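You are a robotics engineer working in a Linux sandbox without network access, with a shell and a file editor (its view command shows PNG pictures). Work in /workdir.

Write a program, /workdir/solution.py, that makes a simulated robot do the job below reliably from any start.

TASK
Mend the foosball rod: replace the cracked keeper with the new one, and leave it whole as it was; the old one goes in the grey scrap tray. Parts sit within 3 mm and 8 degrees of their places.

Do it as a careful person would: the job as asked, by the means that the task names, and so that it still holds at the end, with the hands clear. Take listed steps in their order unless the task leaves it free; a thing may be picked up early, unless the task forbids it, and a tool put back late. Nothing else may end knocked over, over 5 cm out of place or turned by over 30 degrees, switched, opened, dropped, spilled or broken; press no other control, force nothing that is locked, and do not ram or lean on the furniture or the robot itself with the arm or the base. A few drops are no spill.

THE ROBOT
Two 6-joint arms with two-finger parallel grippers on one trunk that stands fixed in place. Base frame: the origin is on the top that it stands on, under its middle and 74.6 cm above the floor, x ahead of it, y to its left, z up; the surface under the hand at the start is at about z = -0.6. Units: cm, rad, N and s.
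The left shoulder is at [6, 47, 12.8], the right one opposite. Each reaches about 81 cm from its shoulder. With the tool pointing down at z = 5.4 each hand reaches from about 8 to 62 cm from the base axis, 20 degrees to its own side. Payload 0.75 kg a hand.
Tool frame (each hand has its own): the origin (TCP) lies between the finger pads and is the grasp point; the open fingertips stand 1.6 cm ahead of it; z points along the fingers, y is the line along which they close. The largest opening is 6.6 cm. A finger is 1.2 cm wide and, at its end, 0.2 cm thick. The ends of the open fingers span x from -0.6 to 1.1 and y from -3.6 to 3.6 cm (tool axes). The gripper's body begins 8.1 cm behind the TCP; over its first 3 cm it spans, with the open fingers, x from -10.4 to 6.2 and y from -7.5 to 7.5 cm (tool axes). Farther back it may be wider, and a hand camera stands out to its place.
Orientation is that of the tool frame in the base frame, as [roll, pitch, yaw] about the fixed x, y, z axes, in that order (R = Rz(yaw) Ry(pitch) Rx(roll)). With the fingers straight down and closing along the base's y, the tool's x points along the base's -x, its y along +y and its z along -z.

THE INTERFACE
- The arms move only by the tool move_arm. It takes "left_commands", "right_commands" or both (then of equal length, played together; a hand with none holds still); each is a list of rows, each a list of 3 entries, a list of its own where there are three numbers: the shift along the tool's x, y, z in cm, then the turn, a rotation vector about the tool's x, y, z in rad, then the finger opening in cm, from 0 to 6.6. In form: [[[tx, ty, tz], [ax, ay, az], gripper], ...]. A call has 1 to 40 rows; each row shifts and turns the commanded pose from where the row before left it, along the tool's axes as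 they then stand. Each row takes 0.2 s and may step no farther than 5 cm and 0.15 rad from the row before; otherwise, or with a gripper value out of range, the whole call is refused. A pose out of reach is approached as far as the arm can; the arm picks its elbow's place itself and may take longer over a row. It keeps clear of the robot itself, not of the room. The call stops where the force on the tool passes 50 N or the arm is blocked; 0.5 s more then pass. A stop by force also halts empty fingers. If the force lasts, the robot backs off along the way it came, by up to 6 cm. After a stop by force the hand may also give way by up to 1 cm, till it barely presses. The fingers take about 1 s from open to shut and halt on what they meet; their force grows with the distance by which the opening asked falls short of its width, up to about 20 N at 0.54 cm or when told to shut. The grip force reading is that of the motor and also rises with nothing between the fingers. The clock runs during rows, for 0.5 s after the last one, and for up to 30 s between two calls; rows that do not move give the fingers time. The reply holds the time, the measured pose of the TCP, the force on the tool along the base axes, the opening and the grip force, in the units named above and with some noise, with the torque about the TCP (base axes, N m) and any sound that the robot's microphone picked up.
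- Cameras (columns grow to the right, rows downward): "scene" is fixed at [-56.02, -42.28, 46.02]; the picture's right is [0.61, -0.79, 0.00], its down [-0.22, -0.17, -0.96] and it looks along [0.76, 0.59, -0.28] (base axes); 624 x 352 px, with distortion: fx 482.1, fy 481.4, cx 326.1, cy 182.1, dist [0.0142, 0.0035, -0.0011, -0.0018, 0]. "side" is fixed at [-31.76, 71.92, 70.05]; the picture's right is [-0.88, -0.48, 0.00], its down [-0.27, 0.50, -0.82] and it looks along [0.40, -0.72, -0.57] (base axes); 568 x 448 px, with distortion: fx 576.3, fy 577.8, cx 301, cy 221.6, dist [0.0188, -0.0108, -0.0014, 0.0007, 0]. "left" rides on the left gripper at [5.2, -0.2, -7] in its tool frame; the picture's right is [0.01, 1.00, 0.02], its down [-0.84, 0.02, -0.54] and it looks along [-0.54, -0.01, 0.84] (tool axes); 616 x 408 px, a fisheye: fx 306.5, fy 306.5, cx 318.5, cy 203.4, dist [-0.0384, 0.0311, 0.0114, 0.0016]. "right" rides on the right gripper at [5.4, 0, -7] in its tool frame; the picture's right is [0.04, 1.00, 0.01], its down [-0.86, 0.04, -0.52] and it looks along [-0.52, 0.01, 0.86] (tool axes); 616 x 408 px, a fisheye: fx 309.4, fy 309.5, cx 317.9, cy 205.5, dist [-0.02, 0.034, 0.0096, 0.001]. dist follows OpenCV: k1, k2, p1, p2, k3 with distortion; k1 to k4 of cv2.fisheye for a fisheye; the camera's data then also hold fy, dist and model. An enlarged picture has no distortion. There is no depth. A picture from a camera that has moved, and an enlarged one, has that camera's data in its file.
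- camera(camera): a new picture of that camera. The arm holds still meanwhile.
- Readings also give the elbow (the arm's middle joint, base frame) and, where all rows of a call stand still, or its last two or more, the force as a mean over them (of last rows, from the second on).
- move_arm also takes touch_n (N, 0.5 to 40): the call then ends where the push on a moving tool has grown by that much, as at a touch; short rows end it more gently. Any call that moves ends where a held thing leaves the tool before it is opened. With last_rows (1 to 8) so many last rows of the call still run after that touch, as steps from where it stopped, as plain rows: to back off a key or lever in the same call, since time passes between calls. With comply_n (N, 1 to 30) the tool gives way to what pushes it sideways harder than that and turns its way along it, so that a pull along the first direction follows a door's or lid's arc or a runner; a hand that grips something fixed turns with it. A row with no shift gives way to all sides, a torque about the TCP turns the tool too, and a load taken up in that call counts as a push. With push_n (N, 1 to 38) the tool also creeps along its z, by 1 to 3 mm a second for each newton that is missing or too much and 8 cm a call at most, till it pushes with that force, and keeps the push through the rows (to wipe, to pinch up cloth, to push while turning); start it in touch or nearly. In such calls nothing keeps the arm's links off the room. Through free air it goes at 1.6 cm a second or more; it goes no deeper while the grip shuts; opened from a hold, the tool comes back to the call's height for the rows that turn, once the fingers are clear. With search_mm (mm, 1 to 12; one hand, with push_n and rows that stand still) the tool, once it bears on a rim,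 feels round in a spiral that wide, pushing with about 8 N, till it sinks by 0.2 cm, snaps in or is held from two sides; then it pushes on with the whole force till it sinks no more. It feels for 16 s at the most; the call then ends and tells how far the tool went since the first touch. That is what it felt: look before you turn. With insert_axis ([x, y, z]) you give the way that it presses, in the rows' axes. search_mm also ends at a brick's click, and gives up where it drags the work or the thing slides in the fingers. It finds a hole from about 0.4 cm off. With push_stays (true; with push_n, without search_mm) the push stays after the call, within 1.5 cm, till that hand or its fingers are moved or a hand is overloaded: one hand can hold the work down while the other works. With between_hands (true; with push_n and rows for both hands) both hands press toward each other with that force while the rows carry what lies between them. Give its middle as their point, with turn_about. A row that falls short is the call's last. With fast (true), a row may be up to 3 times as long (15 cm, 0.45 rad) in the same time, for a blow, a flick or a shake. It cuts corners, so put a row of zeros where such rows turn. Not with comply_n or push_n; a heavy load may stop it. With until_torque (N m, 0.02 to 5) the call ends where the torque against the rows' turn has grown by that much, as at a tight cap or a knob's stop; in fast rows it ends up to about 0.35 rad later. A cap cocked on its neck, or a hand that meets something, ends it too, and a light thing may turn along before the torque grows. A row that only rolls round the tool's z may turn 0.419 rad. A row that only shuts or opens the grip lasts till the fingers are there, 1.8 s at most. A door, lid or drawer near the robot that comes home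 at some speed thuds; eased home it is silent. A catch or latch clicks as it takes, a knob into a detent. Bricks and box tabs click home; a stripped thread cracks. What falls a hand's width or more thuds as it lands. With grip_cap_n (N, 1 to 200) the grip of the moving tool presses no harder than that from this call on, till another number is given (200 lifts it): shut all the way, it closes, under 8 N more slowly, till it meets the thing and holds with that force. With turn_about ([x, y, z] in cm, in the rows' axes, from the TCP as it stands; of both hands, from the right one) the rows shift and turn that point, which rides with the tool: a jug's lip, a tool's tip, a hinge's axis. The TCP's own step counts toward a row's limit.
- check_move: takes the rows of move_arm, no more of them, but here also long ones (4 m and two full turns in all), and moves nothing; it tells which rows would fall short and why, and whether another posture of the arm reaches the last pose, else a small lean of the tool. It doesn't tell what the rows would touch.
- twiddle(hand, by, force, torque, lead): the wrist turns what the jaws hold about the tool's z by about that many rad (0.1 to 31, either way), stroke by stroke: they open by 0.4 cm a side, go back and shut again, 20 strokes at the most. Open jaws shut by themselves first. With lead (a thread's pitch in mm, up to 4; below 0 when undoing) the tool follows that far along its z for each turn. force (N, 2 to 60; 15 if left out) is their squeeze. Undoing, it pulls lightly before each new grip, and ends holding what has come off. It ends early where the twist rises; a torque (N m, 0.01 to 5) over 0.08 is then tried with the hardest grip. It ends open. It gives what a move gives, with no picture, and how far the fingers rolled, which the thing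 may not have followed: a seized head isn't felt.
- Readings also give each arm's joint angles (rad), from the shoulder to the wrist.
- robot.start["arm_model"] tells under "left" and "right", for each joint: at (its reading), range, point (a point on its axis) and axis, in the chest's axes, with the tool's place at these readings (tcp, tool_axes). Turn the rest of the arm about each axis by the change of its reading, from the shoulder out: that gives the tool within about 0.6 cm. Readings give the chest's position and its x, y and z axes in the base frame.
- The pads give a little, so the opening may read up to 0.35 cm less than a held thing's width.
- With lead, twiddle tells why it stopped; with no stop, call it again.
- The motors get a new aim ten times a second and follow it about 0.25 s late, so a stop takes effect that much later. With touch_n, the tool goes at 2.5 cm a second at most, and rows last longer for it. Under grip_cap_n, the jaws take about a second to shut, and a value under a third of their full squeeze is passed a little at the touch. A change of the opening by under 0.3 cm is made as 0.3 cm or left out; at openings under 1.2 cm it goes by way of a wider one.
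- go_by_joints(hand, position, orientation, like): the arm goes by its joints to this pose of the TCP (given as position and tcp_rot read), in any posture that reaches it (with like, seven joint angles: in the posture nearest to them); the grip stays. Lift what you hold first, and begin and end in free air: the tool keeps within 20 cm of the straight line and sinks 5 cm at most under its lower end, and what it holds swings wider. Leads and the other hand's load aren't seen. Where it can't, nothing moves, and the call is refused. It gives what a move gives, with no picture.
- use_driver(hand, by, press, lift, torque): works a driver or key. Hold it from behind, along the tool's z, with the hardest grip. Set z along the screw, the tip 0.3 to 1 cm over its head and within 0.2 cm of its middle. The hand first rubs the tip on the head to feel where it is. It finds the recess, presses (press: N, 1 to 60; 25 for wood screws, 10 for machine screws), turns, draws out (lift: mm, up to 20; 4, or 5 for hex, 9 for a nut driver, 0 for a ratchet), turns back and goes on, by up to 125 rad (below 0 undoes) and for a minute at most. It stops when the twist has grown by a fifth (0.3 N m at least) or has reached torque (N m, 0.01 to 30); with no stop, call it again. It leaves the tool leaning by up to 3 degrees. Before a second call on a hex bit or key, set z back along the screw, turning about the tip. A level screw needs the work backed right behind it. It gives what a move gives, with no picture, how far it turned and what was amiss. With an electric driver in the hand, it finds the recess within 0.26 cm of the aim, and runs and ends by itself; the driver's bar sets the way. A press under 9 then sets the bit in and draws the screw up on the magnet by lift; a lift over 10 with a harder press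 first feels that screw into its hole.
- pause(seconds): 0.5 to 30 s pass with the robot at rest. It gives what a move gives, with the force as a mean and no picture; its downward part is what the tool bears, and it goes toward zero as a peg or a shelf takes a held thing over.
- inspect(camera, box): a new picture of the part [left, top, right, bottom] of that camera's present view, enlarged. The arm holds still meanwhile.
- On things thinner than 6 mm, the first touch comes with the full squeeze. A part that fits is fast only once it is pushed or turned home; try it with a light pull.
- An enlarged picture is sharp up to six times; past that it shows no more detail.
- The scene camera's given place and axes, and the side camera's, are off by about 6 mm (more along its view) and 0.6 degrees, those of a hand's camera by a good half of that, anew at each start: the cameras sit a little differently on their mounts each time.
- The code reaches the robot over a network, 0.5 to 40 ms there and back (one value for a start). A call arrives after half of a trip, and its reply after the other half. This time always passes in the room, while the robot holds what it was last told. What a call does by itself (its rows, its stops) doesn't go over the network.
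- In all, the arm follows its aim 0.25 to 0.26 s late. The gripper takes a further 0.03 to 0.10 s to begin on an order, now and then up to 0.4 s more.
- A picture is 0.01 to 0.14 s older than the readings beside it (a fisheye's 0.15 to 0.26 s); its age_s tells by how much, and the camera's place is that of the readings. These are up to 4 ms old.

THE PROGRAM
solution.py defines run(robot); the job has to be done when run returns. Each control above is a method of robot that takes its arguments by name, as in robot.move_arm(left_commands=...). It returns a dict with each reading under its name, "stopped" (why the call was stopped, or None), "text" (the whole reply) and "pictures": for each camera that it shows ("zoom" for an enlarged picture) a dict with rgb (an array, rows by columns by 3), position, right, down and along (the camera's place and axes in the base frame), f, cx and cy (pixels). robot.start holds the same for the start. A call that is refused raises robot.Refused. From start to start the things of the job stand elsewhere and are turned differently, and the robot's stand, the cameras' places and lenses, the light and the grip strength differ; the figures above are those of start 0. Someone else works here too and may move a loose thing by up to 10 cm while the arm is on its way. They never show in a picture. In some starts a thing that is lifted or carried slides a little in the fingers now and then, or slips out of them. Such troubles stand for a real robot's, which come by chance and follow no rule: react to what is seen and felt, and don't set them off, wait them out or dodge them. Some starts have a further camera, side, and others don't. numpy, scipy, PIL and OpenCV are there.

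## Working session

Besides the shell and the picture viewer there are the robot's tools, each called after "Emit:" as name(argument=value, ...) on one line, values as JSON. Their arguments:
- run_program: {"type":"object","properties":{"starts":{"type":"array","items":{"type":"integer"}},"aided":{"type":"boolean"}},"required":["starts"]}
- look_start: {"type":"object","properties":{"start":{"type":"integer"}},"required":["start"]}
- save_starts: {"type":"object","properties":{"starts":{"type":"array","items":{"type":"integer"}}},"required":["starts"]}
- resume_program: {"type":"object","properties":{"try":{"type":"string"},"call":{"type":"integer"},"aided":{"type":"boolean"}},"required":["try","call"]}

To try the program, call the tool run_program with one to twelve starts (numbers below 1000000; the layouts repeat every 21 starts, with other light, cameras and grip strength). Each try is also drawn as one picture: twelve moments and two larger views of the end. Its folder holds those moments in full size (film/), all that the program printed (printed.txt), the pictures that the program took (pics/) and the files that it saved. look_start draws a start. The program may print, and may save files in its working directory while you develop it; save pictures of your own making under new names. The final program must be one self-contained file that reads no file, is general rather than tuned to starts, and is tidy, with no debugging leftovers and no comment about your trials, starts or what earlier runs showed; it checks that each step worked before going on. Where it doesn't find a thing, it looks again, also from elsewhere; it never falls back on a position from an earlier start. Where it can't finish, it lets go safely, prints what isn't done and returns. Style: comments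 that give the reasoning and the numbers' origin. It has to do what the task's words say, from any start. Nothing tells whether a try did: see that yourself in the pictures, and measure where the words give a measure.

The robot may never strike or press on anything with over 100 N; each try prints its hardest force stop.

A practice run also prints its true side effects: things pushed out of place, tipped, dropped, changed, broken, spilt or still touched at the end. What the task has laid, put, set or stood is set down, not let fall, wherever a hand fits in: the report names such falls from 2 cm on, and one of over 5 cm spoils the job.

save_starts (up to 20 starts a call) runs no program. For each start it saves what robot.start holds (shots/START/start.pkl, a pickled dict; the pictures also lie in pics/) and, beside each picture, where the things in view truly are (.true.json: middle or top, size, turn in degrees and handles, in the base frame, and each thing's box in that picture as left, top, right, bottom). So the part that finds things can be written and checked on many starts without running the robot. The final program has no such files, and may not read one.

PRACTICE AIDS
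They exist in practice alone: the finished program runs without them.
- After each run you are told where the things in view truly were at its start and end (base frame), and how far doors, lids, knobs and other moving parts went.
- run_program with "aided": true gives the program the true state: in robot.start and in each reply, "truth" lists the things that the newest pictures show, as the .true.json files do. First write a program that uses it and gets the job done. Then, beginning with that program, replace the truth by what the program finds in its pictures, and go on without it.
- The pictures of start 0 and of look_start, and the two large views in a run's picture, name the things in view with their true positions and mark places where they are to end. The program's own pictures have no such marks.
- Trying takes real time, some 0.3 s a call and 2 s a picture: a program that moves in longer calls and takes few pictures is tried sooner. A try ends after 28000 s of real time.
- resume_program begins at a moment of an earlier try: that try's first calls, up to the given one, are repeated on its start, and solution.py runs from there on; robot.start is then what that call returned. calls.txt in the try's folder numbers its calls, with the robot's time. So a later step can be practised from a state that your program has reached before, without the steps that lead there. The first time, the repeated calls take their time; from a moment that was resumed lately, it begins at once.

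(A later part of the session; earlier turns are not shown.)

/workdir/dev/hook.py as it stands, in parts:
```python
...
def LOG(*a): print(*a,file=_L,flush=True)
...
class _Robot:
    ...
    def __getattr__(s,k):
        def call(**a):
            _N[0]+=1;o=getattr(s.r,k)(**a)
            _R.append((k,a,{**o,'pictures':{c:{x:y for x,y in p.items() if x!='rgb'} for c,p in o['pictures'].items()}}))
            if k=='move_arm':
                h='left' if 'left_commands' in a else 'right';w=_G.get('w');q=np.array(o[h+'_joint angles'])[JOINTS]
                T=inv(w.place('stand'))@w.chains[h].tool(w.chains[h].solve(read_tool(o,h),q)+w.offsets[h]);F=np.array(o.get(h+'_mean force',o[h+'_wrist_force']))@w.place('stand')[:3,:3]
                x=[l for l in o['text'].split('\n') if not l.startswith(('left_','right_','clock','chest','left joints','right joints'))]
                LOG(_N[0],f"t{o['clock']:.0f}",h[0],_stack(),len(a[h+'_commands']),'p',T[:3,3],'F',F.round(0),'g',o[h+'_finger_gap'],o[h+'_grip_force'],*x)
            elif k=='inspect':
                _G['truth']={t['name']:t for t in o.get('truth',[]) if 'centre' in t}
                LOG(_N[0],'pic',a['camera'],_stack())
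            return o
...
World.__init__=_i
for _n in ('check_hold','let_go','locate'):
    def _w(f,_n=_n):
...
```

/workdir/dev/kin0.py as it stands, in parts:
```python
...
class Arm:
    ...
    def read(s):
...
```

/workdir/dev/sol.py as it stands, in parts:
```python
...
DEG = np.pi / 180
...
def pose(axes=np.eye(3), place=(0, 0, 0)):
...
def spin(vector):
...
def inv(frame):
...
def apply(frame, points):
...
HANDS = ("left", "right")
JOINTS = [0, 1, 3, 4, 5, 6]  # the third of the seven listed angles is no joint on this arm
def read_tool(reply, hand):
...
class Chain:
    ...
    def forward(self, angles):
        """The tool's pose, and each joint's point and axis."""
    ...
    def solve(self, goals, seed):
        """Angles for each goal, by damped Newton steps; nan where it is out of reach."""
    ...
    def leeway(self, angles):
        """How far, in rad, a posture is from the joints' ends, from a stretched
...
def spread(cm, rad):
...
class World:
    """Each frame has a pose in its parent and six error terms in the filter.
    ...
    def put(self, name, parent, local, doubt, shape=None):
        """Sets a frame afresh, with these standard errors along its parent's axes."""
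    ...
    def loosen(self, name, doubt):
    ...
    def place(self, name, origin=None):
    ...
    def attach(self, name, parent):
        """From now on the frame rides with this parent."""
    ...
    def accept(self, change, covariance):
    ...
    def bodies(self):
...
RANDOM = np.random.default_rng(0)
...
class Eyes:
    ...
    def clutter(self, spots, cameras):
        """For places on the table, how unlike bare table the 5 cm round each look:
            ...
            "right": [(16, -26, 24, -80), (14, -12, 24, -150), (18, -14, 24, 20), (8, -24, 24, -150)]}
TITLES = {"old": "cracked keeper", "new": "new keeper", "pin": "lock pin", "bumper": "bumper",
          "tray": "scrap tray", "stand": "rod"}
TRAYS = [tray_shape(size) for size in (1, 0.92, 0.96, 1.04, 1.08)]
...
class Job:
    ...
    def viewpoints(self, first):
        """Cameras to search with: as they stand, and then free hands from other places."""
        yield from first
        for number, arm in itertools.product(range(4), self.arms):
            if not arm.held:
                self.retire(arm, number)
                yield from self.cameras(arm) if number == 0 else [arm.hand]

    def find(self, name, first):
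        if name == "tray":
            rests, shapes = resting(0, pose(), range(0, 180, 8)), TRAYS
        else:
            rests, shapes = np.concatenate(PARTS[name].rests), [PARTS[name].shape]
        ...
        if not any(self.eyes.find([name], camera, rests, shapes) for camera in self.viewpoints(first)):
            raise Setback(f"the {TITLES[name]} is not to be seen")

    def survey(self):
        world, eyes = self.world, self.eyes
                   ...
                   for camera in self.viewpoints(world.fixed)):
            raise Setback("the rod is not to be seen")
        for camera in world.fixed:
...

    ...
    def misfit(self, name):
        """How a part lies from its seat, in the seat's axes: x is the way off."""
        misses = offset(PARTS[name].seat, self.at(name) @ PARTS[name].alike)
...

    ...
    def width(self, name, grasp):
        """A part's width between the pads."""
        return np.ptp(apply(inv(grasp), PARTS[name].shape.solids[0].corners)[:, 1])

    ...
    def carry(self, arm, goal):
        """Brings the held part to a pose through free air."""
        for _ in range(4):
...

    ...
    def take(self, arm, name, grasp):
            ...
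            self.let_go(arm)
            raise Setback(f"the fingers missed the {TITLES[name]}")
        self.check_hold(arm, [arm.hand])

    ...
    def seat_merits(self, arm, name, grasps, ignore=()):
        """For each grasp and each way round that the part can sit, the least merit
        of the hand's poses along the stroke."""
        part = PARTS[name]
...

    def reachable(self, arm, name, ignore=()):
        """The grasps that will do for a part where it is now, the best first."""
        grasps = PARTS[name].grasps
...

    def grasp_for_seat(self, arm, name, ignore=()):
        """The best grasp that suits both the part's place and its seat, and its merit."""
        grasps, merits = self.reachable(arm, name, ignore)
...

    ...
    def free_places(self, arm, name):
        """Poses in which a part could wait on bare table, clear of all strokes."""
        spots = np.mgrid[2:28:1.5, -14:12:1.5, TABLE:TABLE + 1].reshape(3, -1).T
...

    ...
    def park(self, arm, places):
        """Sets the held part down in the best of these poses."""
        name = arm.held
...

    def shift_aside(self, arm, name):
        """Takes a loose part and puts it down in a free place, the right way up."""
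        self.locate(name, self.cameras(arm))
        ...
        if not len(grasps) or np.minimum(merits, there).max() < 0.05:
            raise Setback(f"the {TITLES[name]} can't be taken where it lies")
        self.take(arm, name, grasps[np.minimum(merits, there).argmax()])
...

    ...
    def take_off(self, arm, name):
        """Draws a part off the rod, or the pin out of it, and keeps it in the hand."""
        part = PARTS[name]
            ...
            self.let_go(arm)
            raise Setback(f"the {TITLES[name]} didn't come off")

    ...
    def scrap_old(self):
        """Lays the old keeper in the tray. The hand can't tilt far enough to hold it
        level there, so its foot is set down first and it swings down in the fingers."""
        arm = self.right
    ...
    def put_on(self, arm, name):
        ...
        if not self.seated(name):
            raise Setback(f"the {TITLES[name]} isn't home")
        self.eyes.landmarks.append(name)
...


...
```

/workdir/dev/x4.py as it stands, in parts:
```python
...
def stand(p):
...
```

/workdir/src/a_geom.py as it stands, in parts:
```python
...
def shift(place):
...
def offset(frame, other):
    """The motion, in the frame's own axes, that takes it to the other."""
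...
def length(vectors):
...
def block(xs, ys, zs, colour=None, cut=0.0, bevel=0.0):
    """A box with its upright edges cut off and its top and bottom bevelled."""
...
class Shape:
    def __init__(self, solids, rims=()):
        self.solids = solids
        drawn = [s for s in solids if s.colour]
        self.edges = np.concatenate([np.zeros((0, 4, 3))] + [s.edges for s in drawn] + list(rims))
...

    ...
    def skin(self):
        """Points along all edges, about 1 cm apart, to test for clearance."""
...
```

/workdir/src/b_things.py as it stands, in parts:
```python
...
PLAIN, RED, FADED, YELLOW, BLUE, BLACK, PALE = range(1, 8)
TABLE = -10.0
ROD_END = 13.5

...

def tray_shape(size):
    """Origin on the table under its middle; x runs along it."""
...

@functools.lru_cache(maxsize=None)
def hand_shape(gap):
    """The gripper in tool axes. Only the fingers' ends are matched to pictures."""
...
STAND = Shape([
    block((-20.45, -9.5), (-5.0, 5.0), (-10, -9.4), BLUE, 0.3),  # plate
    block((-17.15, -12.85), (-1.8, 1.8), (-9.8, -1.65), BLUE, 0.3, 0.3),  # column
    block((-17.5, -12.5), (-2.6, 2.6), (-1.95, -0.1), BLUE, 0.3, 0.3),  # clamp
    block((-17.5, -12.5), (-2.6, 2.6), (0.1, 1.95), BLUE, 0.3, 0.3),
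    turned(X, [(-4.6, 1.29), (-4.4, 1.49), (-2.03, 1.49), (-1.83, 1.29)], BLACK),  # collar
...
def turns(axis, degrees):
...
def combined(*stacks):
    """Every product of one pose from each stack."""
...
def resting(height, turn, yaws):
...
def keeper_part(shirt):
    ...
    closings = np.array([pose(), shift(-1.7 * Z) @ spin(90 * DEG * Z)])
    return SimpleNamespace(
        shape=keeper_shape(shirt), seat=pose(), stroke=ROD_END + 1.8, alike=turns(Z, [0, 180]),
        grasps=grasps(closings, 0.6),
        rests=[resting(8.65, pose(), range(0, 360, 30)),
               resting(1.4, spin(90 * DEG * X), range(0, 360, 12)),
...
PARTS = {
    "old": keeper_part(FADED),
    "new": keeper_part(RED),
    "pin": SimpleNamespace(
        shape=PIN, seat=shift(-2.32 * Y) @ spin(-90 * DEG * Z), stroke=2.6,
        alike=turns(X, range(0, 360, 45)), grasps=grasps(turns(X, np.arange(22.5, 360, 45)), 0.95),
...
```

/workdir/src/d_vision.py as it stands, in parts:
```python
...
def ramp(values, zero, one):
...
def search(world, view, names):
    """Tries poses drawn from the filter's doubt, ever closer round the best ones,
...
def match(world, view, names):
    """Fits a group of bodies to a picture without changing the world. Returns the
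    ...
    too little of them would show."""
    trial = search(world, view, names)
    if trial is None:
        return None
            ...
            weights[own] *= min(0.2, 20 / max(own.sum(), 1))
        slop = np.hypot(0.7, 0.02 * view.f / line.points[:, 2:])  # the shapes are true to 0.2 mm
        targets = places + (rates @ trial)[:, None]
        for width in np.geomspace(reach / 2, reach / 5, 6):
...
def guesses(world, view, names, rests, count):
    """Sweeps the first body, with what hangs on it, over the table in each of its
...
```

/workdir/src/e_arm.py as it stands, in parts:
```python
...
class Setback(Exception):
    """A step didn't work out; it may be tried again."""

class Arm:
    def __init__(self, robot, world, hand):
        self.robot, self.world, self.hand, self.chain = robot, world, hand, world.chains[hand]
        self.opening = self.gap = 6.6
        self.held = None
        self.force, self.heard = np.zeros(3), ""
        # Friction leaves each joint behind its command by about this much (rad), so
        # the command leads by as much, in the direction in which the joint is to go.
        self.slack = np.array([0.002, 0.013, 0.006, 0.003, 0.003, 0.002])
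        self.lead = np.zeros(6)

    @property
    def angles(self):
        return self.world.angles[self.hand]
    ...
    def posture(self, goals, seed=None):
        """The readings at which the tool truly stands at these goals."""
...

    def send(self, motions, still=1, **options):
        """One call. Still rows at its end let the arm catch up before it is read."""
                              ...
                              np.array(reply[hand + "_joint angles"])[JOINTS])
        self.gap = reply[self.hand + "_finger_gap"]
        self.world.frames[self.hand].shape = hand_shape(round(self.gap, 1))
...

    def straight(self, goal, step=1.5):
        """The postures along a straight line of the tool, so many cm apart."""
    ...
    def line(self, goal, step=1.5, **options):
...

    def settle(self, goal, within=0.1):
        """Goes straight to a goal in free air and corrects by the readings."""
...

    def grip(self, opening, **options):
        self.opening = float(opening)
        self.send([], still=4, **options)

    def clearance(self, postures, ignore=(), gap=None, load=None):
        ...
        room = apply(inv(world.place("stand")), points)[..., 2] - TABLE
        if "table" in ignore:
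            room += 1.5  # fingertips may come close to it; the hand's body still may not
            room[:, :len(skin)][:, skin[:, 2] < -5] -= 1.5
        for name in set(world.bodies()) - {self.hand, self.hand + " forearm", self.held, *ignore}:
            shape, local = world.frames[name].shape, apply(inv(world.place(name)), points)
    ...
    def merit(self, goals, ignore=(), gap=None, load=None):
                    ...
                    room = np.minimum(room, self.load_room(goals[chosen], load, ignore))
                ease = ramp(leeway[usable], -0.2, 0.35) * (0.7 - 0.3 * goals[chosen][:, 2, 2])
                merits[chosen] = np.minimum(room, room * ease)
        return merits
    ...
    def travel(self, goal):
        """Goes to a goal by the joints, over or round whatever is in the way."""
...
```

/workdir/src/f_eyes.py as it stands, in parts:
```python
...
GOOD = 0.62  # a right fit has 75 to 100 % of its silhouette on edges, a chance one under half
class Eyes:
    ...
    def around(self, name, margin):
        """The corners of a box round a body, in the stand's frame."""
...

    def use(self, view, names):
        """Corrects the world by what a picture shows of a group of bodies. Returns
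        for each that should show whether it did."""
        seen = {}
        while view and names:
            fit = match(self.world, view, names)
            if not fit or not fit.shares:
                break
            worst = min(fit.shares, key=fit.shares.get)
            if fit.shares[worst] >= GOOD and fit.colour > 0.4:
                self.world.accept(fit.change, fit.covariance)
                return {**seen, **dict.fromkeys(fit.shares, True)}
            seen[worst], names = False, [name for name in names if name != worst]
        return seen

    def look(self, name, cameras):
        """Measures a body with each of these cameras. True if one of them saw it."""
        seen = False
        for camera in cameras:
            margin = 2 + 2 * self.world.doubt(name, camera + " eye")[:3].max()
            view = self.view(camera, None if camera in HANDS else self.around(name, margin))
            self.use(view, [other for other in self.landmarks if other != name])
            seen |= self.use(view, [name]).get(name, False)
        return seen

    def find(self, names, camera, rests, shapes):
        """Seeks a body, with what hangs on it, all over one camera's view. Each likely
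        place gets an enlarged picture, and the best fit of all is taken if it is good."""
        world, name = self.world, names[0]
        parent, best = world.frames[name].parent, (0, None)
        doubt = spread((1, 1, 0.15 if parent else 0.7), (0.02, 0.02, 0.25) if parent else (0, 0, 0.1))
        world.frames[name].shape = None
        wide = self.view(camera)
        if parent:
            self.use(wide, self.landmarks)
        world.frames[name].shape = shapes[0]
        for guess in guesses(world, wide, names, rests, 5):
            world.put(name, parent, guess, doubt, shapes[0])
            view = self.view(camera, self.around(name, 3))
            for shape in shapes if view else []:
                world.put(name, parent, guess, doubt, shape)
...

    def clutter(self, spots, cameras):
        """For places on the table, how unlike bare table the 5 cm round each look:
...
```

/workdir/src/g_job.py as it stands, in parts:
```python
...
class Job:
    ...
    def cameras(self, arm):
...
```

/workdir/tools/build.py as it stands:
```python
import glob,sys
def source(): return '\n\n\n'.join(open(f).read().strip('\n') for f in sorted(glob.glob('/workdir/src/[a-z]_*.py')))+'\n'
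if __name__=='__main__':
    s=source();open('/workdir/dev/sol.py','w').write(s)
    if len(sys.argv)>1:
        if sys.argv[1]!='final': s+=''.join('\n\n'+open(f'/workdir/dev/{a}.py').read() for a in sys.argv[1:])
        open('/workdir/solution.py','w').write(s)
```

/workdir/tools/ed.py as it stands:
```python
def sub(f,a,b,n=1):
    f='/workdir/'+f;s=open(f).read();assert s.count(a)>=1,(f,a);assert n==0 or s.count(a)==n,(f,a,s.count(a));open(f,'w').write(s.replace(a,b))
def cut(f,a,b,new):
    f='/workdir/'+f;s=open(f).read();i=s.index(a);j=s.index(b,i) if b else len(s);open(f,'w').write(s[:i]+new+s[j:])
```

View /workdir/pics/m.png

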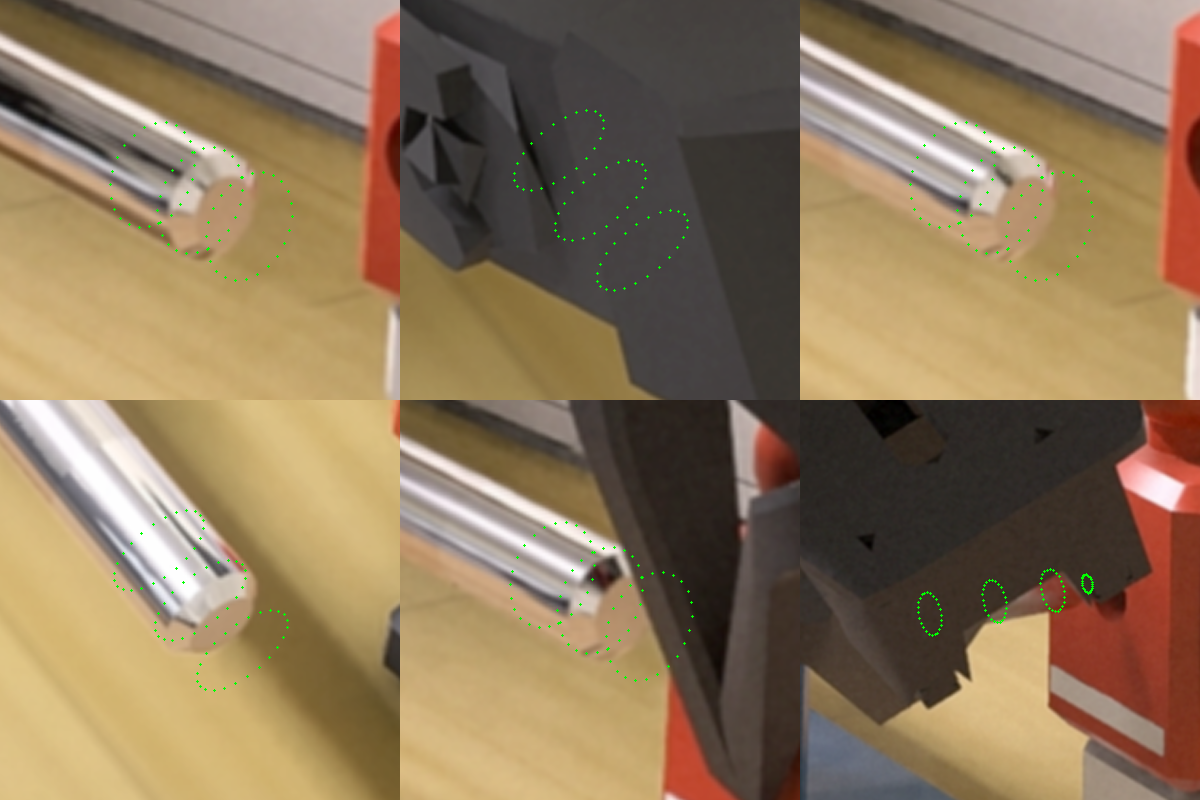

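```bash
cd /workdir && export OMP_NUM_THREADS=1 && cp -r src old/src_011 && python3 - <<'E'
import sys;sys.path.insert(0,'tools')
from ed import *
# things
sub('src/b_things.py',"ROD_END = 13.5","ROD_END = 12.9")
cut('src/b_things.py',"def tray_shape","@functools.lru",'''def tray_shape(long, wide):
    """Origin on the table under its middle; x runs along it. Its size varies."""
    x, y, z, wall = 8.6 * long, 6.05 * wide, 3.55, 0.3
    return Shape([block((-x, x), sorted((s * y, s * (y - wall))), (0, z), PALE) for s in (-1, 1)]
                 + [block(sorted((s * x, s * (x - wall))), (-y, y), (0, z), PALE) for s in (-1, 1)]
                 + [block((wall - x, x - wall), (wall - y, y - wall), (0, 0.4))], rough=True)


''')
sub('src/a_geom.py',"""    def __init__(self, solids, rims=()):
        self.solids = solids
""","""    \"\"\"A body's form: true to 0.2 mm, or only to a millimetre or two if it is rough.\"\"\"

    def __init__(self, solids, rims=(), rough=False):
        self.solids, self.rough = solids, rough
""")
# vision
sub('src/d_vision.py',"""    trial = search(world, view, names)
    if trial is None:""","""    trial, first = search(world, view, names), world.frames[names[0]]
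    if trial is None:""")
sub('src/d_vision.py',"        slop = np.hypot(0.7, 0.02 * view.f / line.points[:, 2:])  # the shapes are true to 0.2 mm\n","        slop = np.hypot(0.7, (0.1 if first.shape.rough else 0.02) * view.f / line.points[:, 2:])\n")
sub('src/d_vision.py',"""    return SimpleNamespace(
        shown=line.outer.sum() / whole.outer.sum(),
        change=trial, covariance=np.linalg.solve(gain, world.covariance), line=line,
""","""    covariance = np.linalg.solve(gain, world.covariance)
    if first.shape.rough:  # it is placed, but mustn't calibrate anything else
        others = np.delete(np.arange(len(trial)), first.terms)
        trial[others] = 0
        covariance[np.ix_(others, others)] = world.covariance[np.ix_(others, others)]
    return SimpleNamespace(
        change=trial, covariance=covariance, line=line, shown=line.outer.sum() / whole.outer.sum(),
""")
# eyes
cut('src/f_eyes.py',"    def use(self","    def clutter",'''    def use(self, view, names):
        """Corrects the world by what a picture shows of a group of bodies. Returns
        for each that should show whether it did."""
        seen = {}
        while view and names:
            fit = match(self.world, view, names)
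            # A scrap of outline would fit anywhere within a wide doubt.
            unsure = self.world.doubt(names[0], view.eye)[:3].max() > 0.7
            if not fit or not fit.shares or unsure and fit.shown < 0.3:
                break
            worst = min(fit.shares, key=fit.shares.get)
            if fit.shares[worst] >= GOOD and fit.colour > 0.4:
                self.world.accept(fit.change, fit.covariance)
                return {**seen, **dict.fromkeys(fit.shares, True)}
            seen[worst], names = False, [name for name in names if name != worst]
        return seen

    def look(self, name, cameras):
        """Measures a body with each of these cameras. True if one of them saw it,
        False if none did that should have, None if it is hidden from all."""
        verdicts = []
        for camera in cameras:
            margin = 2 + 2 * self.world.doubt(name, camera + " eye")[:3].max()
            view = self.view(camera, None if camera in HANDS else self.around(name, margin))
            self.use(view, [other for other in self.landmarks if other != name])
            verdicts += self.use(view, [name]).values()
        return max(verdicts, default=None)

    def find(self, names, camera, rests, shapes):
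        """Seeks a body, with what hangs on it, all over one camera's view. Each likely
        place gets an enlarged picture, and the best fit of all is taken if it is good."""
        world, name = self.world, names[0]
        parent, best = world.frames[name].parent, (0, None)
        # The stand is level, at a height known to 1 cm; the rest lies on its table.
        doubt = (1, 1, 0.25, 0.02, 0.02, 0.25) if parent else (1, 1, 0.7, 0, 0, 0.1)
        world.frames[name].shape = None
        twins = [world.place(other, parent)[:3, 3] for other in {"old", "new"} & {*world.bodies()}]
        wide = self.view(camera)
        if parent:
            self.use(wide, self.landmarks)
        world.frames[name].shape = shapes[0]
        for guess in guesses(world, wide, names, rests, 5):
            if parent and any(length(guess[:3, 3] - twin) < 2.5 for twin in twins):
                continue
            world.put(name, parent, guess, doubt, shapes[0])
            view = self.view(camera, self.around(name, 3))
            for shape in shapes if view else []:
                world.put(name, parent, guess, doubt, shape)
                fit = match(world, view, names)
                if not fit or fit.quality < 0.3:
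                    break
                if fit.quality > GOOD + 0.08 and fit.colour > 0.4 and fit.shown > 0.4:
                    best = max(best, (fit.quality + 0.3 * fit.colour, (guess, shape, fit)),
                               key=lambda pair: pair[0])
        if not best[1]:
            world.frames[name].shape = None
            return False
        guess, shape, fit = best[1]
        world.put(name, parent, guess, doubt, shape)
        world.accept(fit.change, fit.covariance)
        return True

''')
# arm
cut('src/e_arm.py',"class Arm:","    @property\n    def angles",'''class Arm:
    # The joints are springs. These rates (N cm per rad) come from the force read
    # against the command's lead while pressing on something fixed.
    SPRINGS = 100 * np.array([130, 110, 300, 90, 120, 15])

    def __init__(self, robot, world, hand):
        self.robot, self.world, self.hand, self.chain = robot, world, hand, world.chains[hand]
        self.opening = self.gap = 6.6
        self.held = None
        self.force, self.heard, self.stopped = np.zeros(3), "", False
        self.lead = np.zeros(6)  # how far each joint's command is ahead of it

''')
cut('src/e_arm.py',"    def send(self","    def straight",'''    def slack(self, angles):
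        """How far friction leaves each joint behind its command, in rad. At shoulder
        and elbow it grows with the load, that is with the reach: by 0.45 and 0.19 mrad
        for each cm. A little less is allowed for, so that the tool doesn't overshoot."""
        tool, joints, _ = self.chain.forward(angles)
        reach = length(((tool[:3, 3] + joints[4]) / 2 - joints[1])[:2])
        return np.array([2, 0.39 * reach, 0.16 * reach, 3, 3, 2]) / 1000

    def send(self, aims=(), still=1, **options):
        """One call that takes the command through these postures. Still rows at its
        end let the arm catch up before it is read. False if it was cut short."""
        tools = self.chain.tool(np.array([self.angles + self.lead, *aims]))
        motions = [offset(a, b) for a, b in zip(tools, tools[1:])] + [np.zeros(6)] * still
        rows = [[motion[:3].tolist(), motion[3:].tolist(), self.opening] for motion in motions]
        reply = self.robot.move_arm(**{self.hand + "_commands": rows}, **options)
        for hand in HANDS:
            self.world.follow(hand, read_tool(reply, hand),
                              np.array(reply[hand + "_joint angles"])[JOINTS])
        self.gap, self.stopped = reply[self.hand + "_finger_gap"], bool(reply["stopped"])
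        self.world.frames[self.hand].shape = hand_shape(round(self.gap, 1))
        force = reply.get(self.hand + "_mean force", reply[self.hand + "_wrist_force"])
        self.force = np.array(force) @ self.world.place("stand")[:3, :3]
        self.heard += reply["text"]
        if self.stopped:  # that sets the command back to where the arm is
            self.lead = np.zeros(6)
        elif len(aims):
            self.lead = aims[-1] - self.angles
        return not self.stopped and "out of reach" not in reply["text"]

    def play(self, path, **options):
        """Goes through these postures, a row for each, with each joint's command ahead
        by its slack in the direction in which it is to go. False if it was cut short."""
        for first in range(0, len(path), 36):
            start, before, lead, aims = self.angles, self.angles, self.lead, []
            for angles in path[first:first + 36]:
                # Steps under 1.5 mrad, a count of the encoder, don't turn a joint round.
                going, slack = np.abs(angles - before) > 0.0015, self.slack(angles)
                lead = np.where(going, np.sign(angles - before) * slack, lead)
                before = np.where(going, angles, before)
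                aims.append(angles + lead)
            if not self.send(aims, **options):
                self.lead = self.lead.clip(-slack, slack)
                return False
            # A joint that stuck is somewhere within its slack. One that moved trails by
            # just that, and whatever else it lacks is sag, which the next move makes up.
            stuck = np.abs(self.angles - start) < 0.002
            self.lead = np.where(stuck, self.lead.clip(-slack, slack), lead)
        return True

    def relax(self):
        """Takes the command back to where the tool is, so that it presses no more."""
        slack = self.slack(self.angles) / 2
        self.send(self.angles + np.linspace(self.lead, self.lead.clip(-slack, slack), 5)[1:], 2)

    def slide(self, way, distance, limit, until=None):
        """Moves a guided part this far along a unit vector, and lets the hand give
        way to the guide. Ends early at a force (N, as read) or a sound."""
        start, self.heard, gone, moved = self.tool[:3, 3], "", 0, 0
        for _ in range(int(distance / 0.5) + 25):
            against = -self.force @ way
            if gone >= distance or against > limit or until and until in self.heard:
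                break
            rates = self.chain.rates(self.angles + self.world.offsets[self.hand])[1]
            rates[:3] = self.tool[:3, :3] @ rates[:3]
            # The command follows the tool, and tenses the springs just so that they push
            # 5 N harder along the way and nowhere else. No step is longer than 8 mm.
            tension = rates[:3].T / self.SPRINGS[:, None]
            give, step = way @ rates[:3] @ tension @ way, min(distance - gone + 0.2, 0.8)
            push = min(5, step / give, limit - against + 1)
            follow = np.r_[np.clip(moved, 0, max(step - push * give, 0)) * way, 0, 0, 0]
            # It gives way to half of a sideways force beyond the 4 N that friction shows.
            aside = self.force + against * way
            change = (np.linalg.solve(rates, follow)
                      + tension @ (push * way + (aside - aside.clip(-4, 4)) / 2))
            went = self.send(self.angles + self.lead + np.outer((0.5, 1), change), 2)
            moved = (self.tool[:3, 3] - start) @ way - gone
            gone += moved
            if not went:
                break
        self.relax()

''')
cut('src/e_arm.py',"    def settle(self","    def grip",'''    def settle(self, goal, within):
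        """Goes straight to a goal in free air and corrects by the readings."""
        before = np.inf
        for count in range(8):
            miss = offset(goal, self.tool)
            miss = max(length(miss[:3]), 7 * length(miss[3:]))  # turns count by a keeper's reach
            # Friction reads as up to 7 N upward, and two moves overcome any slack.
            if self.force[2] > 14 and count or count > 2 and miss > max(0.6, 0.7 * before):
                self.line(self.tool @ shift(-count * min(miss, 1.5) * Z))
                raise Setback("the hand met something")
            if miss < within * (1 + count // 4):
                return
            if not self.line(goal):
                raise Setback("the hand was stopped")
            before = miss

''')
sub('src/e_arm.py',"        self.send([], still=4, **options)","        self.send(still=4, **options)")
sub('src/e_arm.py',"""        if "table" in ignore:
            room += 1.5  # fingertips may come close to it; the hand's body still may not
            room[:, :len(skin)][:, skin[:, 2] < -5] -= 1.5
""","""        if "table" in ignore:  # fingertips then need only a fifth of the room above it
            room[:, :len(skin)][:, skin[:, 2] > -1] *= 5
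""")
sub('src/e_arm.py',"""                ease = ramp(leeway[usable], -0.2, 0.35) * (0.7 - 0.3 * goals[chosen][:, 2, 2])
""","""                ease = (ramp(leeway[usable], -0.2, 0.35) * (0.6 - 0.4 * goals[chosen][:, 2, 2])
                        * (0.9 - 0.1 * postures[usable, 1]))  # leaning out, the shoulder sticks more
""")
E
grep -n "self.lead\|arm.lead" src/g_job.py
```

```text
232:        arm.lead = 2 * arm.lead
```

```bash
cd /workdir && export OMP_NUM_THREADS=1 && python3 - <<'E'
import sys;sys.path.insert(0,'tools')
from ed import *
sub('src/e_arm.py',"""        tools = self.chain.tool(np.array([self.angles + self.lead, *aims]))
""","""        aims = np.array([self.angles + self.lead, *aims])
        tools = self.chain.tool(aims)
""")
sub('src/e_arm.py',"""        if self.stopped:  # that sets the command back to where the arm is
            self.lead = np.zeros(6)
        elif len(aims):
            self.lead = aims[-1] - self.angles
        return not self.stopped and""","""        # A stop sets the command back to where the arm is.
        self.lead = np.zeros(6) if reply["stopped"] else aims[-1] - self.angles
        return not reply["stopped"] and""")
sub('src/e_arm.py','self.gap, self.stopped = reply[self.hand + "_finger_gap"], bool(reply["stopped"])','self.gap = reply[self.hand + "_finger_gap"]')
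sub('src/e_arm.py','self.force, self.heard, self.stopped = np.zeros(3), "", False','self.force, self.heard = np.zeros(3), ""')
E
cat > src/g_job.py <<'E'
# ---------------------------------------------------------------------------
# The job. The right hand, on the bumper's side, does all that goes along the
# rod; the left one draws the pin and keeps it until it is wanted again.
# ---------------------------------------------------------------------------

# Where the hands wait and look (x, y, z and heading in the base frame): high and to
# the side, with the camera, which leans 32 degrees, turned to the table's middle.
LOOKOUTS = {"left": [(22, 32, 24, 58), (6, 28, 24, 100), (18, 12, 24, 0), (14, 8, 24, 120)],
            "right": [(16, -26, 24, -80), (14, -12, 24, -150), (18, -14, 24, 20),
                      (8, -24, 24, -150)]}
TITLES = {"old": "cracked keeper", "new": "new keeper", "pin": "lock pin", "bumper": "bumper",
          "tray": "scrap tray"}
TRAYS = [tray_shape(*sizes) for sizes in itertools.product((1.02, 0.98, 1.06, 0.94), repeat=2)]
# Forces as read, in N: the stated 20 to pull and 28 to press, with the joints'
# friction on top, yet under the robot's own stop at 50.
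PULL, PRESS = 38, 43


class Job:
    def __init__(self, robot):
        self.world = World(robot.start)
        self.world.put("stand", None, shift(9.5 * Z), spread(0, 0))
        for name, part in PARTS.items():
            self.world.put(name, "stand", part.seat, spread(0.04, 0.02))
        self.world.put("tray", "stand", pose(), spread(0, 0))
        self.eyes = Eyes(robot, self.world)
        self.left, self.right = self.arms = [Arm(robot, self.world, hand) for hand in HANDS]
        self.surveyed = self.checked = False
        self.pressed = set()  # the parts that have been pushed home

    # How things stand

    def at(self, name):
        return self.world.place(name, "stand")

    def known(self, name):
        return bool(self.world.frames[name].shape)

    def held(self, name):
        return name in (self.left.held, self.right.held)

    def misfit(self, name):
        """How a part lies from its seat, in the seat's axes: x is the way off."""
        misses = offset(PARTS[name].seat, self.at(name) @ PARTS[name].alike)
        return misses[length(misses[:, 3:]).argmin()]

    def mounted(self, name, depth=0.0):
        """Whether a part is on the rod, or in it, at least so deep."""
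        miss = self.misfit(name)
        return (self.known(name) and -1 < miss[0] < PARTS[name].stroke - depth
                and length(miss[1:3]) < 0.7)

    def seated(self, name):
        """Pushed home and within two thirds of the 3 mm and 8 degrees asked for;
        the last third is left for the error of measuring. Round parts may be spun."""
        miss = self.misfit(name)
        return (name in self.pressed and self.known(name) and not self.held(name)
                and length(miss[:3]) < 0.2 and length(miss[3 if name == "new" else 4:]) < 5.3 * DEG)

    def scrapped(self):
        if self.held("old") or not (self.known("old") and self.known("tray")):
            return False
        corners = apply(self.world.place("old", "tray"), PARTS["old"].shape.corners)
        return (np.abs(corners) < self.world.frames["tray"].shape.corners.max(0) + 2 * Z).all()

    # Finding things

    def cameras(self, arm):
        return [arm.hand] + self.world.fixed

    def retire(self, arm, number=0):
        x, y, z, heading = LOOKOUTS[arm.hand][number]
        goal = inv(self.world.place("stand")) @ shift((x, y, z)) @ spin(heading * DEG * Z)
        if length(offset(arm.tool, goal @ spin(np.pi * X))) > 3:
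            arm.travel(goal @ spin(np.pi * X))

    def viewpoints(self, first):
        """Cameras to search with: as they stand, and then free hands from other places."""
        yield from first
        for number, arm in itertools.product(range(4), self.arms):
            if not arm.held:
                self.retire(arm, number)
                arm.grip(6.6)
                yield from self.cameras(arm) if number == 0 else [arm.hand]
                self.retire(arm)

    def survey(self):
        """Finds the rod, and calibrates all cameras and both arms on it."""
        world, eyes = self.world, self.eyes
        for arm in self.arms:
            self.retire(arm)
            eyes.use(eyes.view(arm.hand), [arm.hand])  # the fingers tell how the camera sits
        for name in eyes.landmarks[1:]:
            world.frames[name].shape = PARTS[name].shape
        rests = shift(9.5 * Z) @ turns(Z, range(-140, -39, 5))  # it lies across, bumper to the right
        if not any(eyes.find(eyes.landmarks, camera, rests, [STAND])
                   for camera in self.viewpoints(world.fixed)):
            raise Setback("the rod is not to be seen")
        for camera in world.fixed:
            eyes.use(eyes.view(camera, eyes.around("stand", 2)), eyes.landmarks)
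            close = np.vstack([eyes.around("old", 1), eyes.around("bumper", 1)])
            eyes.use(eyes.view(camera, close), eyes.landmarks)
        for hand in HANDS:
            eyes.use(eyes.view(hand), eyes.landmarks)
        self.find("new", world.fixed + ["right"])
        eyes.look("new", world.fixed)
        # The leaflet stands behind the work and leans back by 27 degrees.
        foot = max(8, self.at("new")[1, 3] + 2.5)
        world.put("leaflet", "stand", shift((0, foot, TABLE)) @ spin(-27 * DEG * X), spread(0, 0),
                  Shape([block((-30, 30), (0, 20), (3, 30))]))
        self.surveyed = True
        self.find("tray", ["left"] + world.fixed)

    def find(self, name, cameras):
        """Seeks a loose thing all over the table."""
        if name == "tray":
            rests, shapes = resting(0, pose(), range(0, 180, 8)), TRAYS
        else:
            rests, shapes = np.concatenate(PARTS[name].rests), [PARTS[name].shape]
        if not any(self.eyes.find([name], camera, rests, shapes)
                   for camera in self.viewpoints(cameras)):
            raise Setback(f"the {TITLES[name]} is not to be seen")

    def stayed(self, name, cameras):
        """Measures a loose thing again, since someone may move it. True if it is
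        still in its place, False if not, None if that is hidden."""
        before = self.at(name)
        self.world.loosen(name, spread((0.3, 0.3, 0.02), (0.005, 0.005, 0.06)))
        return self.eyes.look(name, cameras) and bool(length(offset(before, self.at(name))) < 1.5)

    def locate(self, name, cameras):
        if not (self.known(name) and self.stayed(name, cameras)):
            self.find(name, cameras)

    # Holding things

    def width(self, name, grasp):
        """A part's width between the pads."""
        return np.ptp(apply(inv(grasp), PARTS[name].shape.solids[0].corners)[:, 1])

    def check_hold(self, arm, cameras):
        """Measures how the part sits in the fingers now, since it may slide and
        swing there. True if it was seen."""
        if arm.gap < 1.2:  # the thinnest part, the pin's head, reads 1.6
            raise Setback(f"the {TITLES[arm.held]} slipped out of the fingers")
        for slip in 0.1, 0.7:
            self.world.loosen(arm.held, slip * spread((1, 0.15, 1), (0.1, 0.5, 0.1)))
            if self.eyes.look(arm.held, cameras):
                return True
        return False

    def carry(self, arm, goal):
        """Brings the held part to a pose through free air."""
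        self.check_hold(arm, [arm.hand])
        for _ in range(3):
            arm.travel(goal @ self.world.place(arm.hand, arm.held))
            if not self.check_hold(arm, self.cameras(arm)):
                break
            miss = offset(goal, self.at(arm.held))
            if length(miss[:3]) < 1.5 and length(miss[3:]) < 0.15:
                return
        raise Setback(f"the {TITLES[arm.held]} isn't where the hand should have it")

    def steer(self, arm, goal, within):
        arm.settle(goal @ self.world.place(arm.hand, arm.held), within)

    def lift(self, arm):
        arm.line(shift(3 * Z) @ arm.tool, 0.8)

    def take(self, arm, name, grasp):
        """Closes the hand on a part, in this pose relative to it. The hand comes
        closer in stages, and goes on only while it sees the part in its place."""
        world, width, loose = self.world, self.width(name, grasp), not self.mounted(name)
        for other in self.arms:
            if other is not arm:
                self.retire(other)
        arm.grip(min(width + 1.6, 6.6))
        arm.travel(self.at(name) @ grasp @ shift(-7 * Z))
        for back in 7, 3.5, 0, 0:
            cameras = self.cameras(arm) if back == 7 else [arm.hand]
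            seen = self.stayed(name, cameras) if loose else self.eyes.look(name, [arm.hand])
            if not seen and (back or loose):
                raise Setback(f"the {TITLES[name]} doesn't show where it was")
            if back == 7 and name != "new" and not self.mounted("new") and self.known("new"):
                if self.stayed("new", cameras) is False:
                    raise Setback("the new keeper has moved, and may be in the way")
            arm.settle(self.at(name) @ grasp @ shift(-back * Z), 0.18 + back / 20)
        arm.grip(0)
        if name in self.eyes.landmarks:
            self.eyes.landmarks.remove(name)
        arm.held = name
        world.attach(name, arm.hand)
        world.loosen(name, spread(0.1, 0.03))
        if not width - 0.5 < arm.gap < width + 0.3:  # the pads give by up to 0.35 cm
            self.let_go(arm)
            raise Setback(f"the fingers missed the {TITLES[name]}")
        self.check_hold(arm, [arm.hand])

    def let_go(self, arm):
        """Opens, backs off along the fingers, and looks where the part stayed. One
        that was on the rod may be anywhere between the fingers' place and its seat."""
        name, arm.held = arm.held, None
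        self.world.attach(name, "stand")
        places, miss = [self.at(name)], self.misfit(name)
        if length(miss[1:3]) < 1 and miss[0] < PARTS[name].stroke + 4:
            places += [PARTS[name].seat @ shift(x * X) for x in np.arange(0, miss[0], 1.5)]
        arm.grip(min(max(arm.gap, 2) + 1.5, 6.6))
        arm.line(arm.tool @ shift(-7 * Z), 0.8)
        for place, doubt in [(places[0], 0.25)] + [(place, 0.65) for place in places]:
            self.world.put(name, "stand", place, spread(doubt, doubt / 4), PARTS[name].shape)
            if self.eyes.look(name, self.cameras(arm)):
                return
        self.world.frames[name].shape = None

    def seat_merits(self, arm, name, grasps, ignore=()):
        """For each grasp and each way round that the part can sit, the least merit
        of the hand's poses along the stroke."""
        part = PARTS[name]
        stroke = shift(np.outer(np.linspace(0, part.stroke + 0.6, 2 + int(part.stroke / 2.5)), X))
        places = part.seat @ stroke @ part.alike[:, None]
        return np.array([arm.merit(places @ grasp, [name, *ignore], self.width(name, grasp) + 1,
                                   (name, inv(grasp))).min(1) for grasp in grasps])

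    def reachable(self, arm, name, ignore=()):
        """The grasps that will do for a part where it is now, the best first."""
        grasps = PARTS[name].grasps
        widths = np.array([self.width(name, grasp) for grasp in grasps]).round(1)
        merits = np.zeros(len(grasps))
        for width in set(widths):
            merits[widths == width] = arm.merit(
                self.at(name) @ grasps[widths == width, None] @ shift(np.outer((0, -7), Z)),
                [name, "table", *ignore], width + 1.6).min(1)
        order = np.argsort(-merits)[:min((merits > 0.05).sum(), 24)]
        return grasps[order], merits[order]

    def grasp_for_seat(self, arm, name, ignore=()):
        """The best grasp that suits both the part's place and its seat, and its merit."""
        grasps, merits = self.reachable(arm, name, ignore)
        if not len(grasps):
            return None, -1
        there = self.seat_merits(arm, name, grasps, ignore).max(1)
        best = (np.minimum(merits, there) + 0.2 * (merits + there)).argmax()
        return grasps[best], min(merits[best], there[best])

    # Setting things down

    def free_places(self, arm, name):
        """Poses in which a part could wait on bare table, clear of all strokes."""
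        spots = np.mgrid[2:28:1.5, -14:12:1.5, TABLE:TABLE + 1].reshape(3, -1).T
        spots = spots[np.abs(spots[:, 1]) > (8 if name == "new" else 5)]
        spots = spots[(spots[:, 0] > 9) | (spots[:, 1] > 0)]
        for other in set(self.world.bodies()) & {"post", *PARTS} - {name}:
            spots = spots[length(spots[:, :2] - self.at(other)[:2, 3]) > (11 if other == "post" else 8)]
        cost = self.eyes.clutter(spots, self.cameras(arm))
        cost = cost.clip(1.5 * cost.min()) + 0.01 * length(spots[:, :2] - (14, 0))
        return combined(shift(spots[np.argsort(cost)[:4]] * (1, 1, 0)), PARTS[name].rests[0])

    def touch_down(self, arm):
        """Lowers the hand till what it holds is borne; friction reads as up to 7 N."""
        arm.slide(-Z, 1.5, 11)

    def park(self, arm, places):
        """Sets the held part down in the best of these poses."""
        name = arm.held
        grasp = self.world.place(arm.hand, name)
        places = combined(places, PARTS[name].alike)
        merits = arm.merit(places @ grasp, ["table"], arm.gap + 1.5, (name, inv(grasp)))
        if merits.max() < 0:
            raise Setback(f"there is no place to put the {TITLES[name]} down")
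        goal = places[(merits - np.linspace(0, 0.05, len(merits))).argmax()]
        self.carry(arm, shift(3 * Z) @ goal)
        self.steer(arm, shift(0.5 * Z) @ goal, 0.2)
        self.touch_down(arm)
        self.let_go(arm)

    def shift_aside(self, arm, name):
        """Takes a loose part and puts it down in a free place, the right way up."""
        places = self.free_places(arm, name)
        grasps, merits = self.reachable(arm, name)
        there = [arm.merit(combined(places, PARTS[name].alike, grasp), [name, "table"],
                           self.width(name, grasp) + 1.5).max() for grasp in grasps]
        if not len(grasps) or np.minimum(merits, there).max() < 0.05:
            raise Setback(f"the {TITLES[name]} can't be taken where it lies")
        self.take(arm, name, grasps[np.minimum(merits, there).argmax()])
        self.lift(arm)
        self.park(arm, places)

    # Taking the rod apart

    def make_room(self, arm, name):
        """Moves the new keeper if it stands in the way of this part's stroke."""
        if not self.known("new") or self.stayed("new", self.cameras(self.right)) is False:
            self.find("new", self.cameras(self.right))
        without = self.grasp_for_seat(arm, name, ["new"])[1]
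        if self.grasp_for_seat(arm, name)[1] < 0.7 * without:
            self.shift_aside(self.right, "new")

    def take_off(self, arm, name):
        """Draws a part off the rod, or the pin out of it, and keeps it in the hand."""
        self.make_room(arm, name)
        grasp, merit = self.grasp_for_seat(arm, name)
        if merit < 0.05:
            raise Setback(f"there is no room to take the {TITLES[name]}")
        self.take(arm, name, grasp)
        arm.slide(PARTS[name].seat[:3, 0], PARTS[name].stroke + 0.5 - self.misfit(name)[0], PULL)
        self.check_hold(arm, self.cameras(arm))
        if self.mounted(name, -0.3):  # the fingers slid on it: once more, by what is missing
            arm.slide(PARTS[name].seat[:3, 0], PARTS[name].stroke + 0.5 - self.misfit(name)[0], 15)
            self.check_hold(arm, self.cameras(arm))
        if self.mounted(name):
            raise Setback(f"the {TITLES[name]} didn't come off")
        self.lift(arm)

    def remove_bumper(self):
        places = self.free_places(self.right, "bumper")
        if not self.held("bumper"):
            self.take_off(self.right, "bumper")
        self.park(self.right, places)

    def scrap_old(self):
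        """Lays the old keeper in the tray. The hand can't tilt far enough to hold it
        level there, so its foot is set down first and it swings down in the fingers."""
        arm = self.right
        self.locate("tray", ["left"] + self.world.fixed)
        if not arm.held:
            self.locate("old", [*HANDS] + self.world.fixed)
            if self.scrapped():
                return
            grasps = self.reachable(arm, "old")[0]
            if not len(grasps):
                raise Setback("the cracked keeper can't be taken where it lies")
            self.take(arm, "old", grasps[0])
            self.lift(arm)
        for _ in range(3):
            start, tools = self.plan_laying(arm)
            miss = offset(shift(5 * Z) @ start, self.at("old"))
            if length(miss[:3]) < 3 and length(miss[3:]) < 0.5:
                break
            self.carry(arm, shift(5 * Z) @ start)
            self.locate("tray", ["left"] + self.cameras(arm))
        else:
            raise Setback("the tray doesn't stay in its place")
        arm.settle(shift(4 * Z) @ tools[0], 0.4)
        arm.settle(tools[0], 0.3)
        arm.play(arm.posture(tools, arm.angles))
        self.touch_down(arm)
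        self.world.frames["old"].local = inv(arm.tool) @ self.lying
        self.let_go(arm)

    def plan_laying(self, arm):
        """The keeper's pose with its foot just over the tray's floor, and the tool's
        poses from there on as it swings down about that foot."""
        grasp, tray = self.world.place(arm.hand, "old"), self.at("tray")
        tray = shift((*tray[:2, 3], TABLE)) @ spin(np.arctan2(tray[1, 0], tray[0, 0]) * Z)
        by_faces = abs(grasp[1, 1]) > 0.7
        flat = (shift((2.1, 0, 0.4 + (1.8 if by_faces else 1.4))) @ spin(90 * DEG * Y)
                @ spin((0 if by_faces else 90) * DEG * Z))
        foot, plans = np.array([-6.55, 0, 0.9]), []
        for turn, askew, alike, swing in itertools.product(
                (0, 180), range(-20, 21, 10), PARTS["old"].alike, range(0, 61, 15)):
            arc = shift(foot) @ turns(Y, np.linspace(-swing, 0, 13)) @ shift(-foot) @ flat @ alike
            arc = tray @ spin((turn + askew) * DEG * Z) @ arc
            pads = apply(arc @ grasp, (0.2, 0, 0.6))[:, 0]
            plans.append((0.004 * (swing + abs(askew)), arc, shift(pads - pads[0]) @ arc[0] @ grasp))
        merits = arm.merit(np.array([tools[[0, -1]] for _, _, tools in plans]), ["table"],
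                           arm.gap + 1.5).min(1)
        if merits.max() < 0.1:
            raise Setback("there is no room to lay the keeper in the tray")
        _, arc, tools = plans[(merits * [1 - cost for cost, _, _ in plans]).argmax()]
        self.lying = arc[-1]
        return arc[0], tools

    # Putting it together

    def fetch(self, arm, name):
        """Picks a part up so that it can go to its seat, after turning it if need be."""
        self.locate(name, self.cameras(arm))
        grasp, merit = self.grasp_for_seat(arm, name)
        if merit < 0.05:
            self.shift_aside(arm, name)
            raise Setback(f"the {TITLES[name]} had to be turned first")
        self.take(arm, name, grasp)
        self.lift(arm)

    def thread(self, arm, name):
        """Lines the held part up in front of its stroke, and slides it 1.2 cm in."""
        part, way = PARTS[name], PARTS[name].seat[:3, 0]
        merits = self.seat_merits(arm, name, [self.world.place(arm.hand, name)])[0]
        if merits.max() < 0:
            self.park(arm, self.free_places(arm, name))
            raise Setback(f"the {TITLES[name]} needs a better grip")
        mouth = shift(part.stroke * way) @ part.seat @ part.alike[merits.argmax()]
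        self.carry(arm, shift(0.8 * way + 3 * Z) @ mouth)
        for attempt in range(4):
            # The tapers catch 3 mm of error. After a miss the aim is varied by half of that.
            aim = shift(np.cross(way, RANDOM.normal(0, 0.15 * (attempt > 1), 3))) @ mouth
            for _ in range(4):
                self.steer(arm, shift(0.5 * way) @ aim, 0.12)
                self.check_hold(arm, self.cameras(arm))
                miss = offset(aim, self.at(name))
                if length(miss[1:3]) < 0.15 and length(miss[4:]) < 1.5 * DEG:
                    break
            for depth in 0, 0.4:
                arm.line(shift(-depth * way) @ aim @ self.world.place(arm.hand, name), still=2)
            arm.slide(-way, self.misfit(name)[0] - part.stroke + 1.2, 20)
            self.check_hold(arm, [arm.hand])
            if self.mounted(name, 0.9):
                return
            arm.slide(way, part.stroke + 0.6 - self.misfit(name)[0], 20)
        raise Setback(f"the {TITLES[name]} doesn't go in")

    def press(self, arm, name, distance):
        """Pushes toward the seat until the part snaps in, or the keeper meets the collar."""
        arm.slide(-PARTS[name].seat[:3, 0], distance, 28 if name == "new" else PRESS, "snap")
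        if name == "new" or "snap" in arm.heard:
            self.pressed.add(name)

    def press_with_tips(self, arm, name):
        """Presses on the end of the pin or the bumper with shut fingers, which can't slip."""
        clear = PARTS[name].shape.corners[:, 0].max() + 1.8
        poses = PARTS[name].grasps[PARTS[name].grasps[:, 0, 2] < 0.01]
        poses = shift(clear * X) @ poses[poses[:, 0, 2] > -0.9]
        merits = arm.merit(self.at(name) @ poses[:, None] @ shift(np.outer((0, -4), Z)), [name], 0)
        best = poses[(merits.min(1) * (1 - 0.5 * poses[:, 0, 2])).argmax()]
        arm.travel(self.at(name) @ best @ shift(-4 * Z))
        self.eyes.look(name, [arm.hand])
        arm.grip(0)
        arm.settle(self.at(name) @ best, 0.15)
        self.press(arm, name, self.misfit(name)[0] + 2.2)
        arm.line(shift(PARTS[name].seat[:3, 0]) @ arm.tool)
        arm.line(arm.tool @ shift(-5 * Z))
        arm.grip(4)
        self.world.put(name, "stand", PARTS[name].seat @ spin(self.misfit(name)[3] * X),
                       spread(0.1 + 0.4 * np.abs(PARTS[name].seat[:3, 0]), 0.05), PARTS[name].shape)
        if self.eyes.look(name, self.cameras(arm)):
            self.pressed.add(name)  # with the full force; whether it is home is now seen

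    def put_on(self, arm, name):
        if name != "new" and self.mounted(name) and not arm.held:
            self.press_with_tips(arm, name)
        else:
            if self.mounted(name) and not arm.held:
                self.take(arm, name, self.grasp_for_seat(arm, name)[0])
            else:
                if not arm.held:
                    self.fetch(arm, name)
                self.thread(arm, name)
            self.press(arm, name, self.misfit(name)[0] + 0.4)
            self.check_hold(arm, [arm.hand])
            self.let_go(arm)
        if not self.seated(name):
            raise Setback(f"the {TITLES[name]} isn't home")
        if name not in self.eyes.landmarks:
            self.eyes.landmarks.append(name)

    def check(self):
        """With the hands clear, measures every part afresh against the stand."""
        for arm in self.arms:
            self.retire(arm)
        self.eyes.landmarks = ["stand"]
        for name in filter(self.known, PARTS):
            self.world.loosen(name, spread(0.1, 0.03))
            if self.eyes.look(name, [*HANDS] + self.world.fixed) is False:
                self.world.frames[name].shape = None
        self.checked = True

    # When something goes wrong

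    def recover(self):
        """Takes the hands out of the work. What is on the rod or has slipped is let go."""
        for arm in self.arms:
            arm.relax()
            if arm.held and (arm.gap < 1.2 or self.mounted(arm.held, 0.9)):
                self.let_go(arm)
            elif arm.held and self.mounted(arm.held):
                arm.slide(PARTS[arm.held].seat[:3, 0], 1.5, PULL)
            elif not arm.held and arm.tool[2, 3] < 6:
                arm.line(arm.tool @ shift(-6 * Z))
            # Perhaps a picture has misled the arm's calibration, so it is trusted less.
            self.world.loosen(arm.hand + " arm", spread(0.006, 0.01))
            if not arm.held:
                self.retire(arm)

    def stand_down(self, arm):
        if arm.held:
            self.park(arm, self.free_places(arm, arm.held))
        self.retire(arm)


def run(robot):
    job = Job(robot)
    left, right = job.arms

    def attempt(action, *arguments):
        try:
            action(*arguments)
            return True
        except (Setback, robot.Refused) as trouble:
            print(f"Setback: {trouble}.")
            return False

    # Each step: what it is to bring about, the test of that, and the way to it.
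    steps = [
        ("the rod found", lambda: job.surveyed, job.survey),
        ("the bumper off", lambda: not job.mounted("bumper") and not right.held, job.remove_bumper),
        ("the pin out", lambda: not job.mounted("pin"), lambda: job.take_off(left, "pin")),
        ("the cracked keeper off", lambda: not job.mounted("old"), lambda: job.take_off(right, "old")),
        ("the cracked keeper in the tray", job.scrapped, job.scrap_old),
        ("the new keeper on", lambda: job.seated("new"), lambda: job.put_on(right, "new")),
        ("the pin in", lambda: job.seated("pin"), lambda: job.put_on(left, "pin")),
        ("the bumper on", lambda: job.seated("bumper"), lambda: job.put_on(right, "bumper"))]
    for number, (aim, done, action) in enumerate(steps):
        for _ in range(5):
            if not done() and not attempt(action):
                attempt(job.recover)
        if not done():
            print("Not done:", ", ".join(step[0] for step in steps[number:]))
            break
    else:
        attempt(job.check)
        print([aim for aim, done, _ in steps[4:] if not done()])
    for arm in job.arms:
        attempt(job.stand_down, arm)
E
python3 - <<'E'
import sys;sys.path.insert(0,'/workdir/tools')
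from ed import *
sub('dev/hook.py',"for _n in ('check_hold','let_go','locate'):","_print=print\ndef print(*a,**k):\n    _print(*a,**k)\n    if not k: LOG('!!',_N[0],*a)\nfor _n in ('check_hold','let_go','stayed','find'):")
sub('dev/hook.py',"'chest','left joints','right joints'","'chest','left joints','right joints','stops so'")
E
python3 tools/build.py hook
```

```text
(no output)
```

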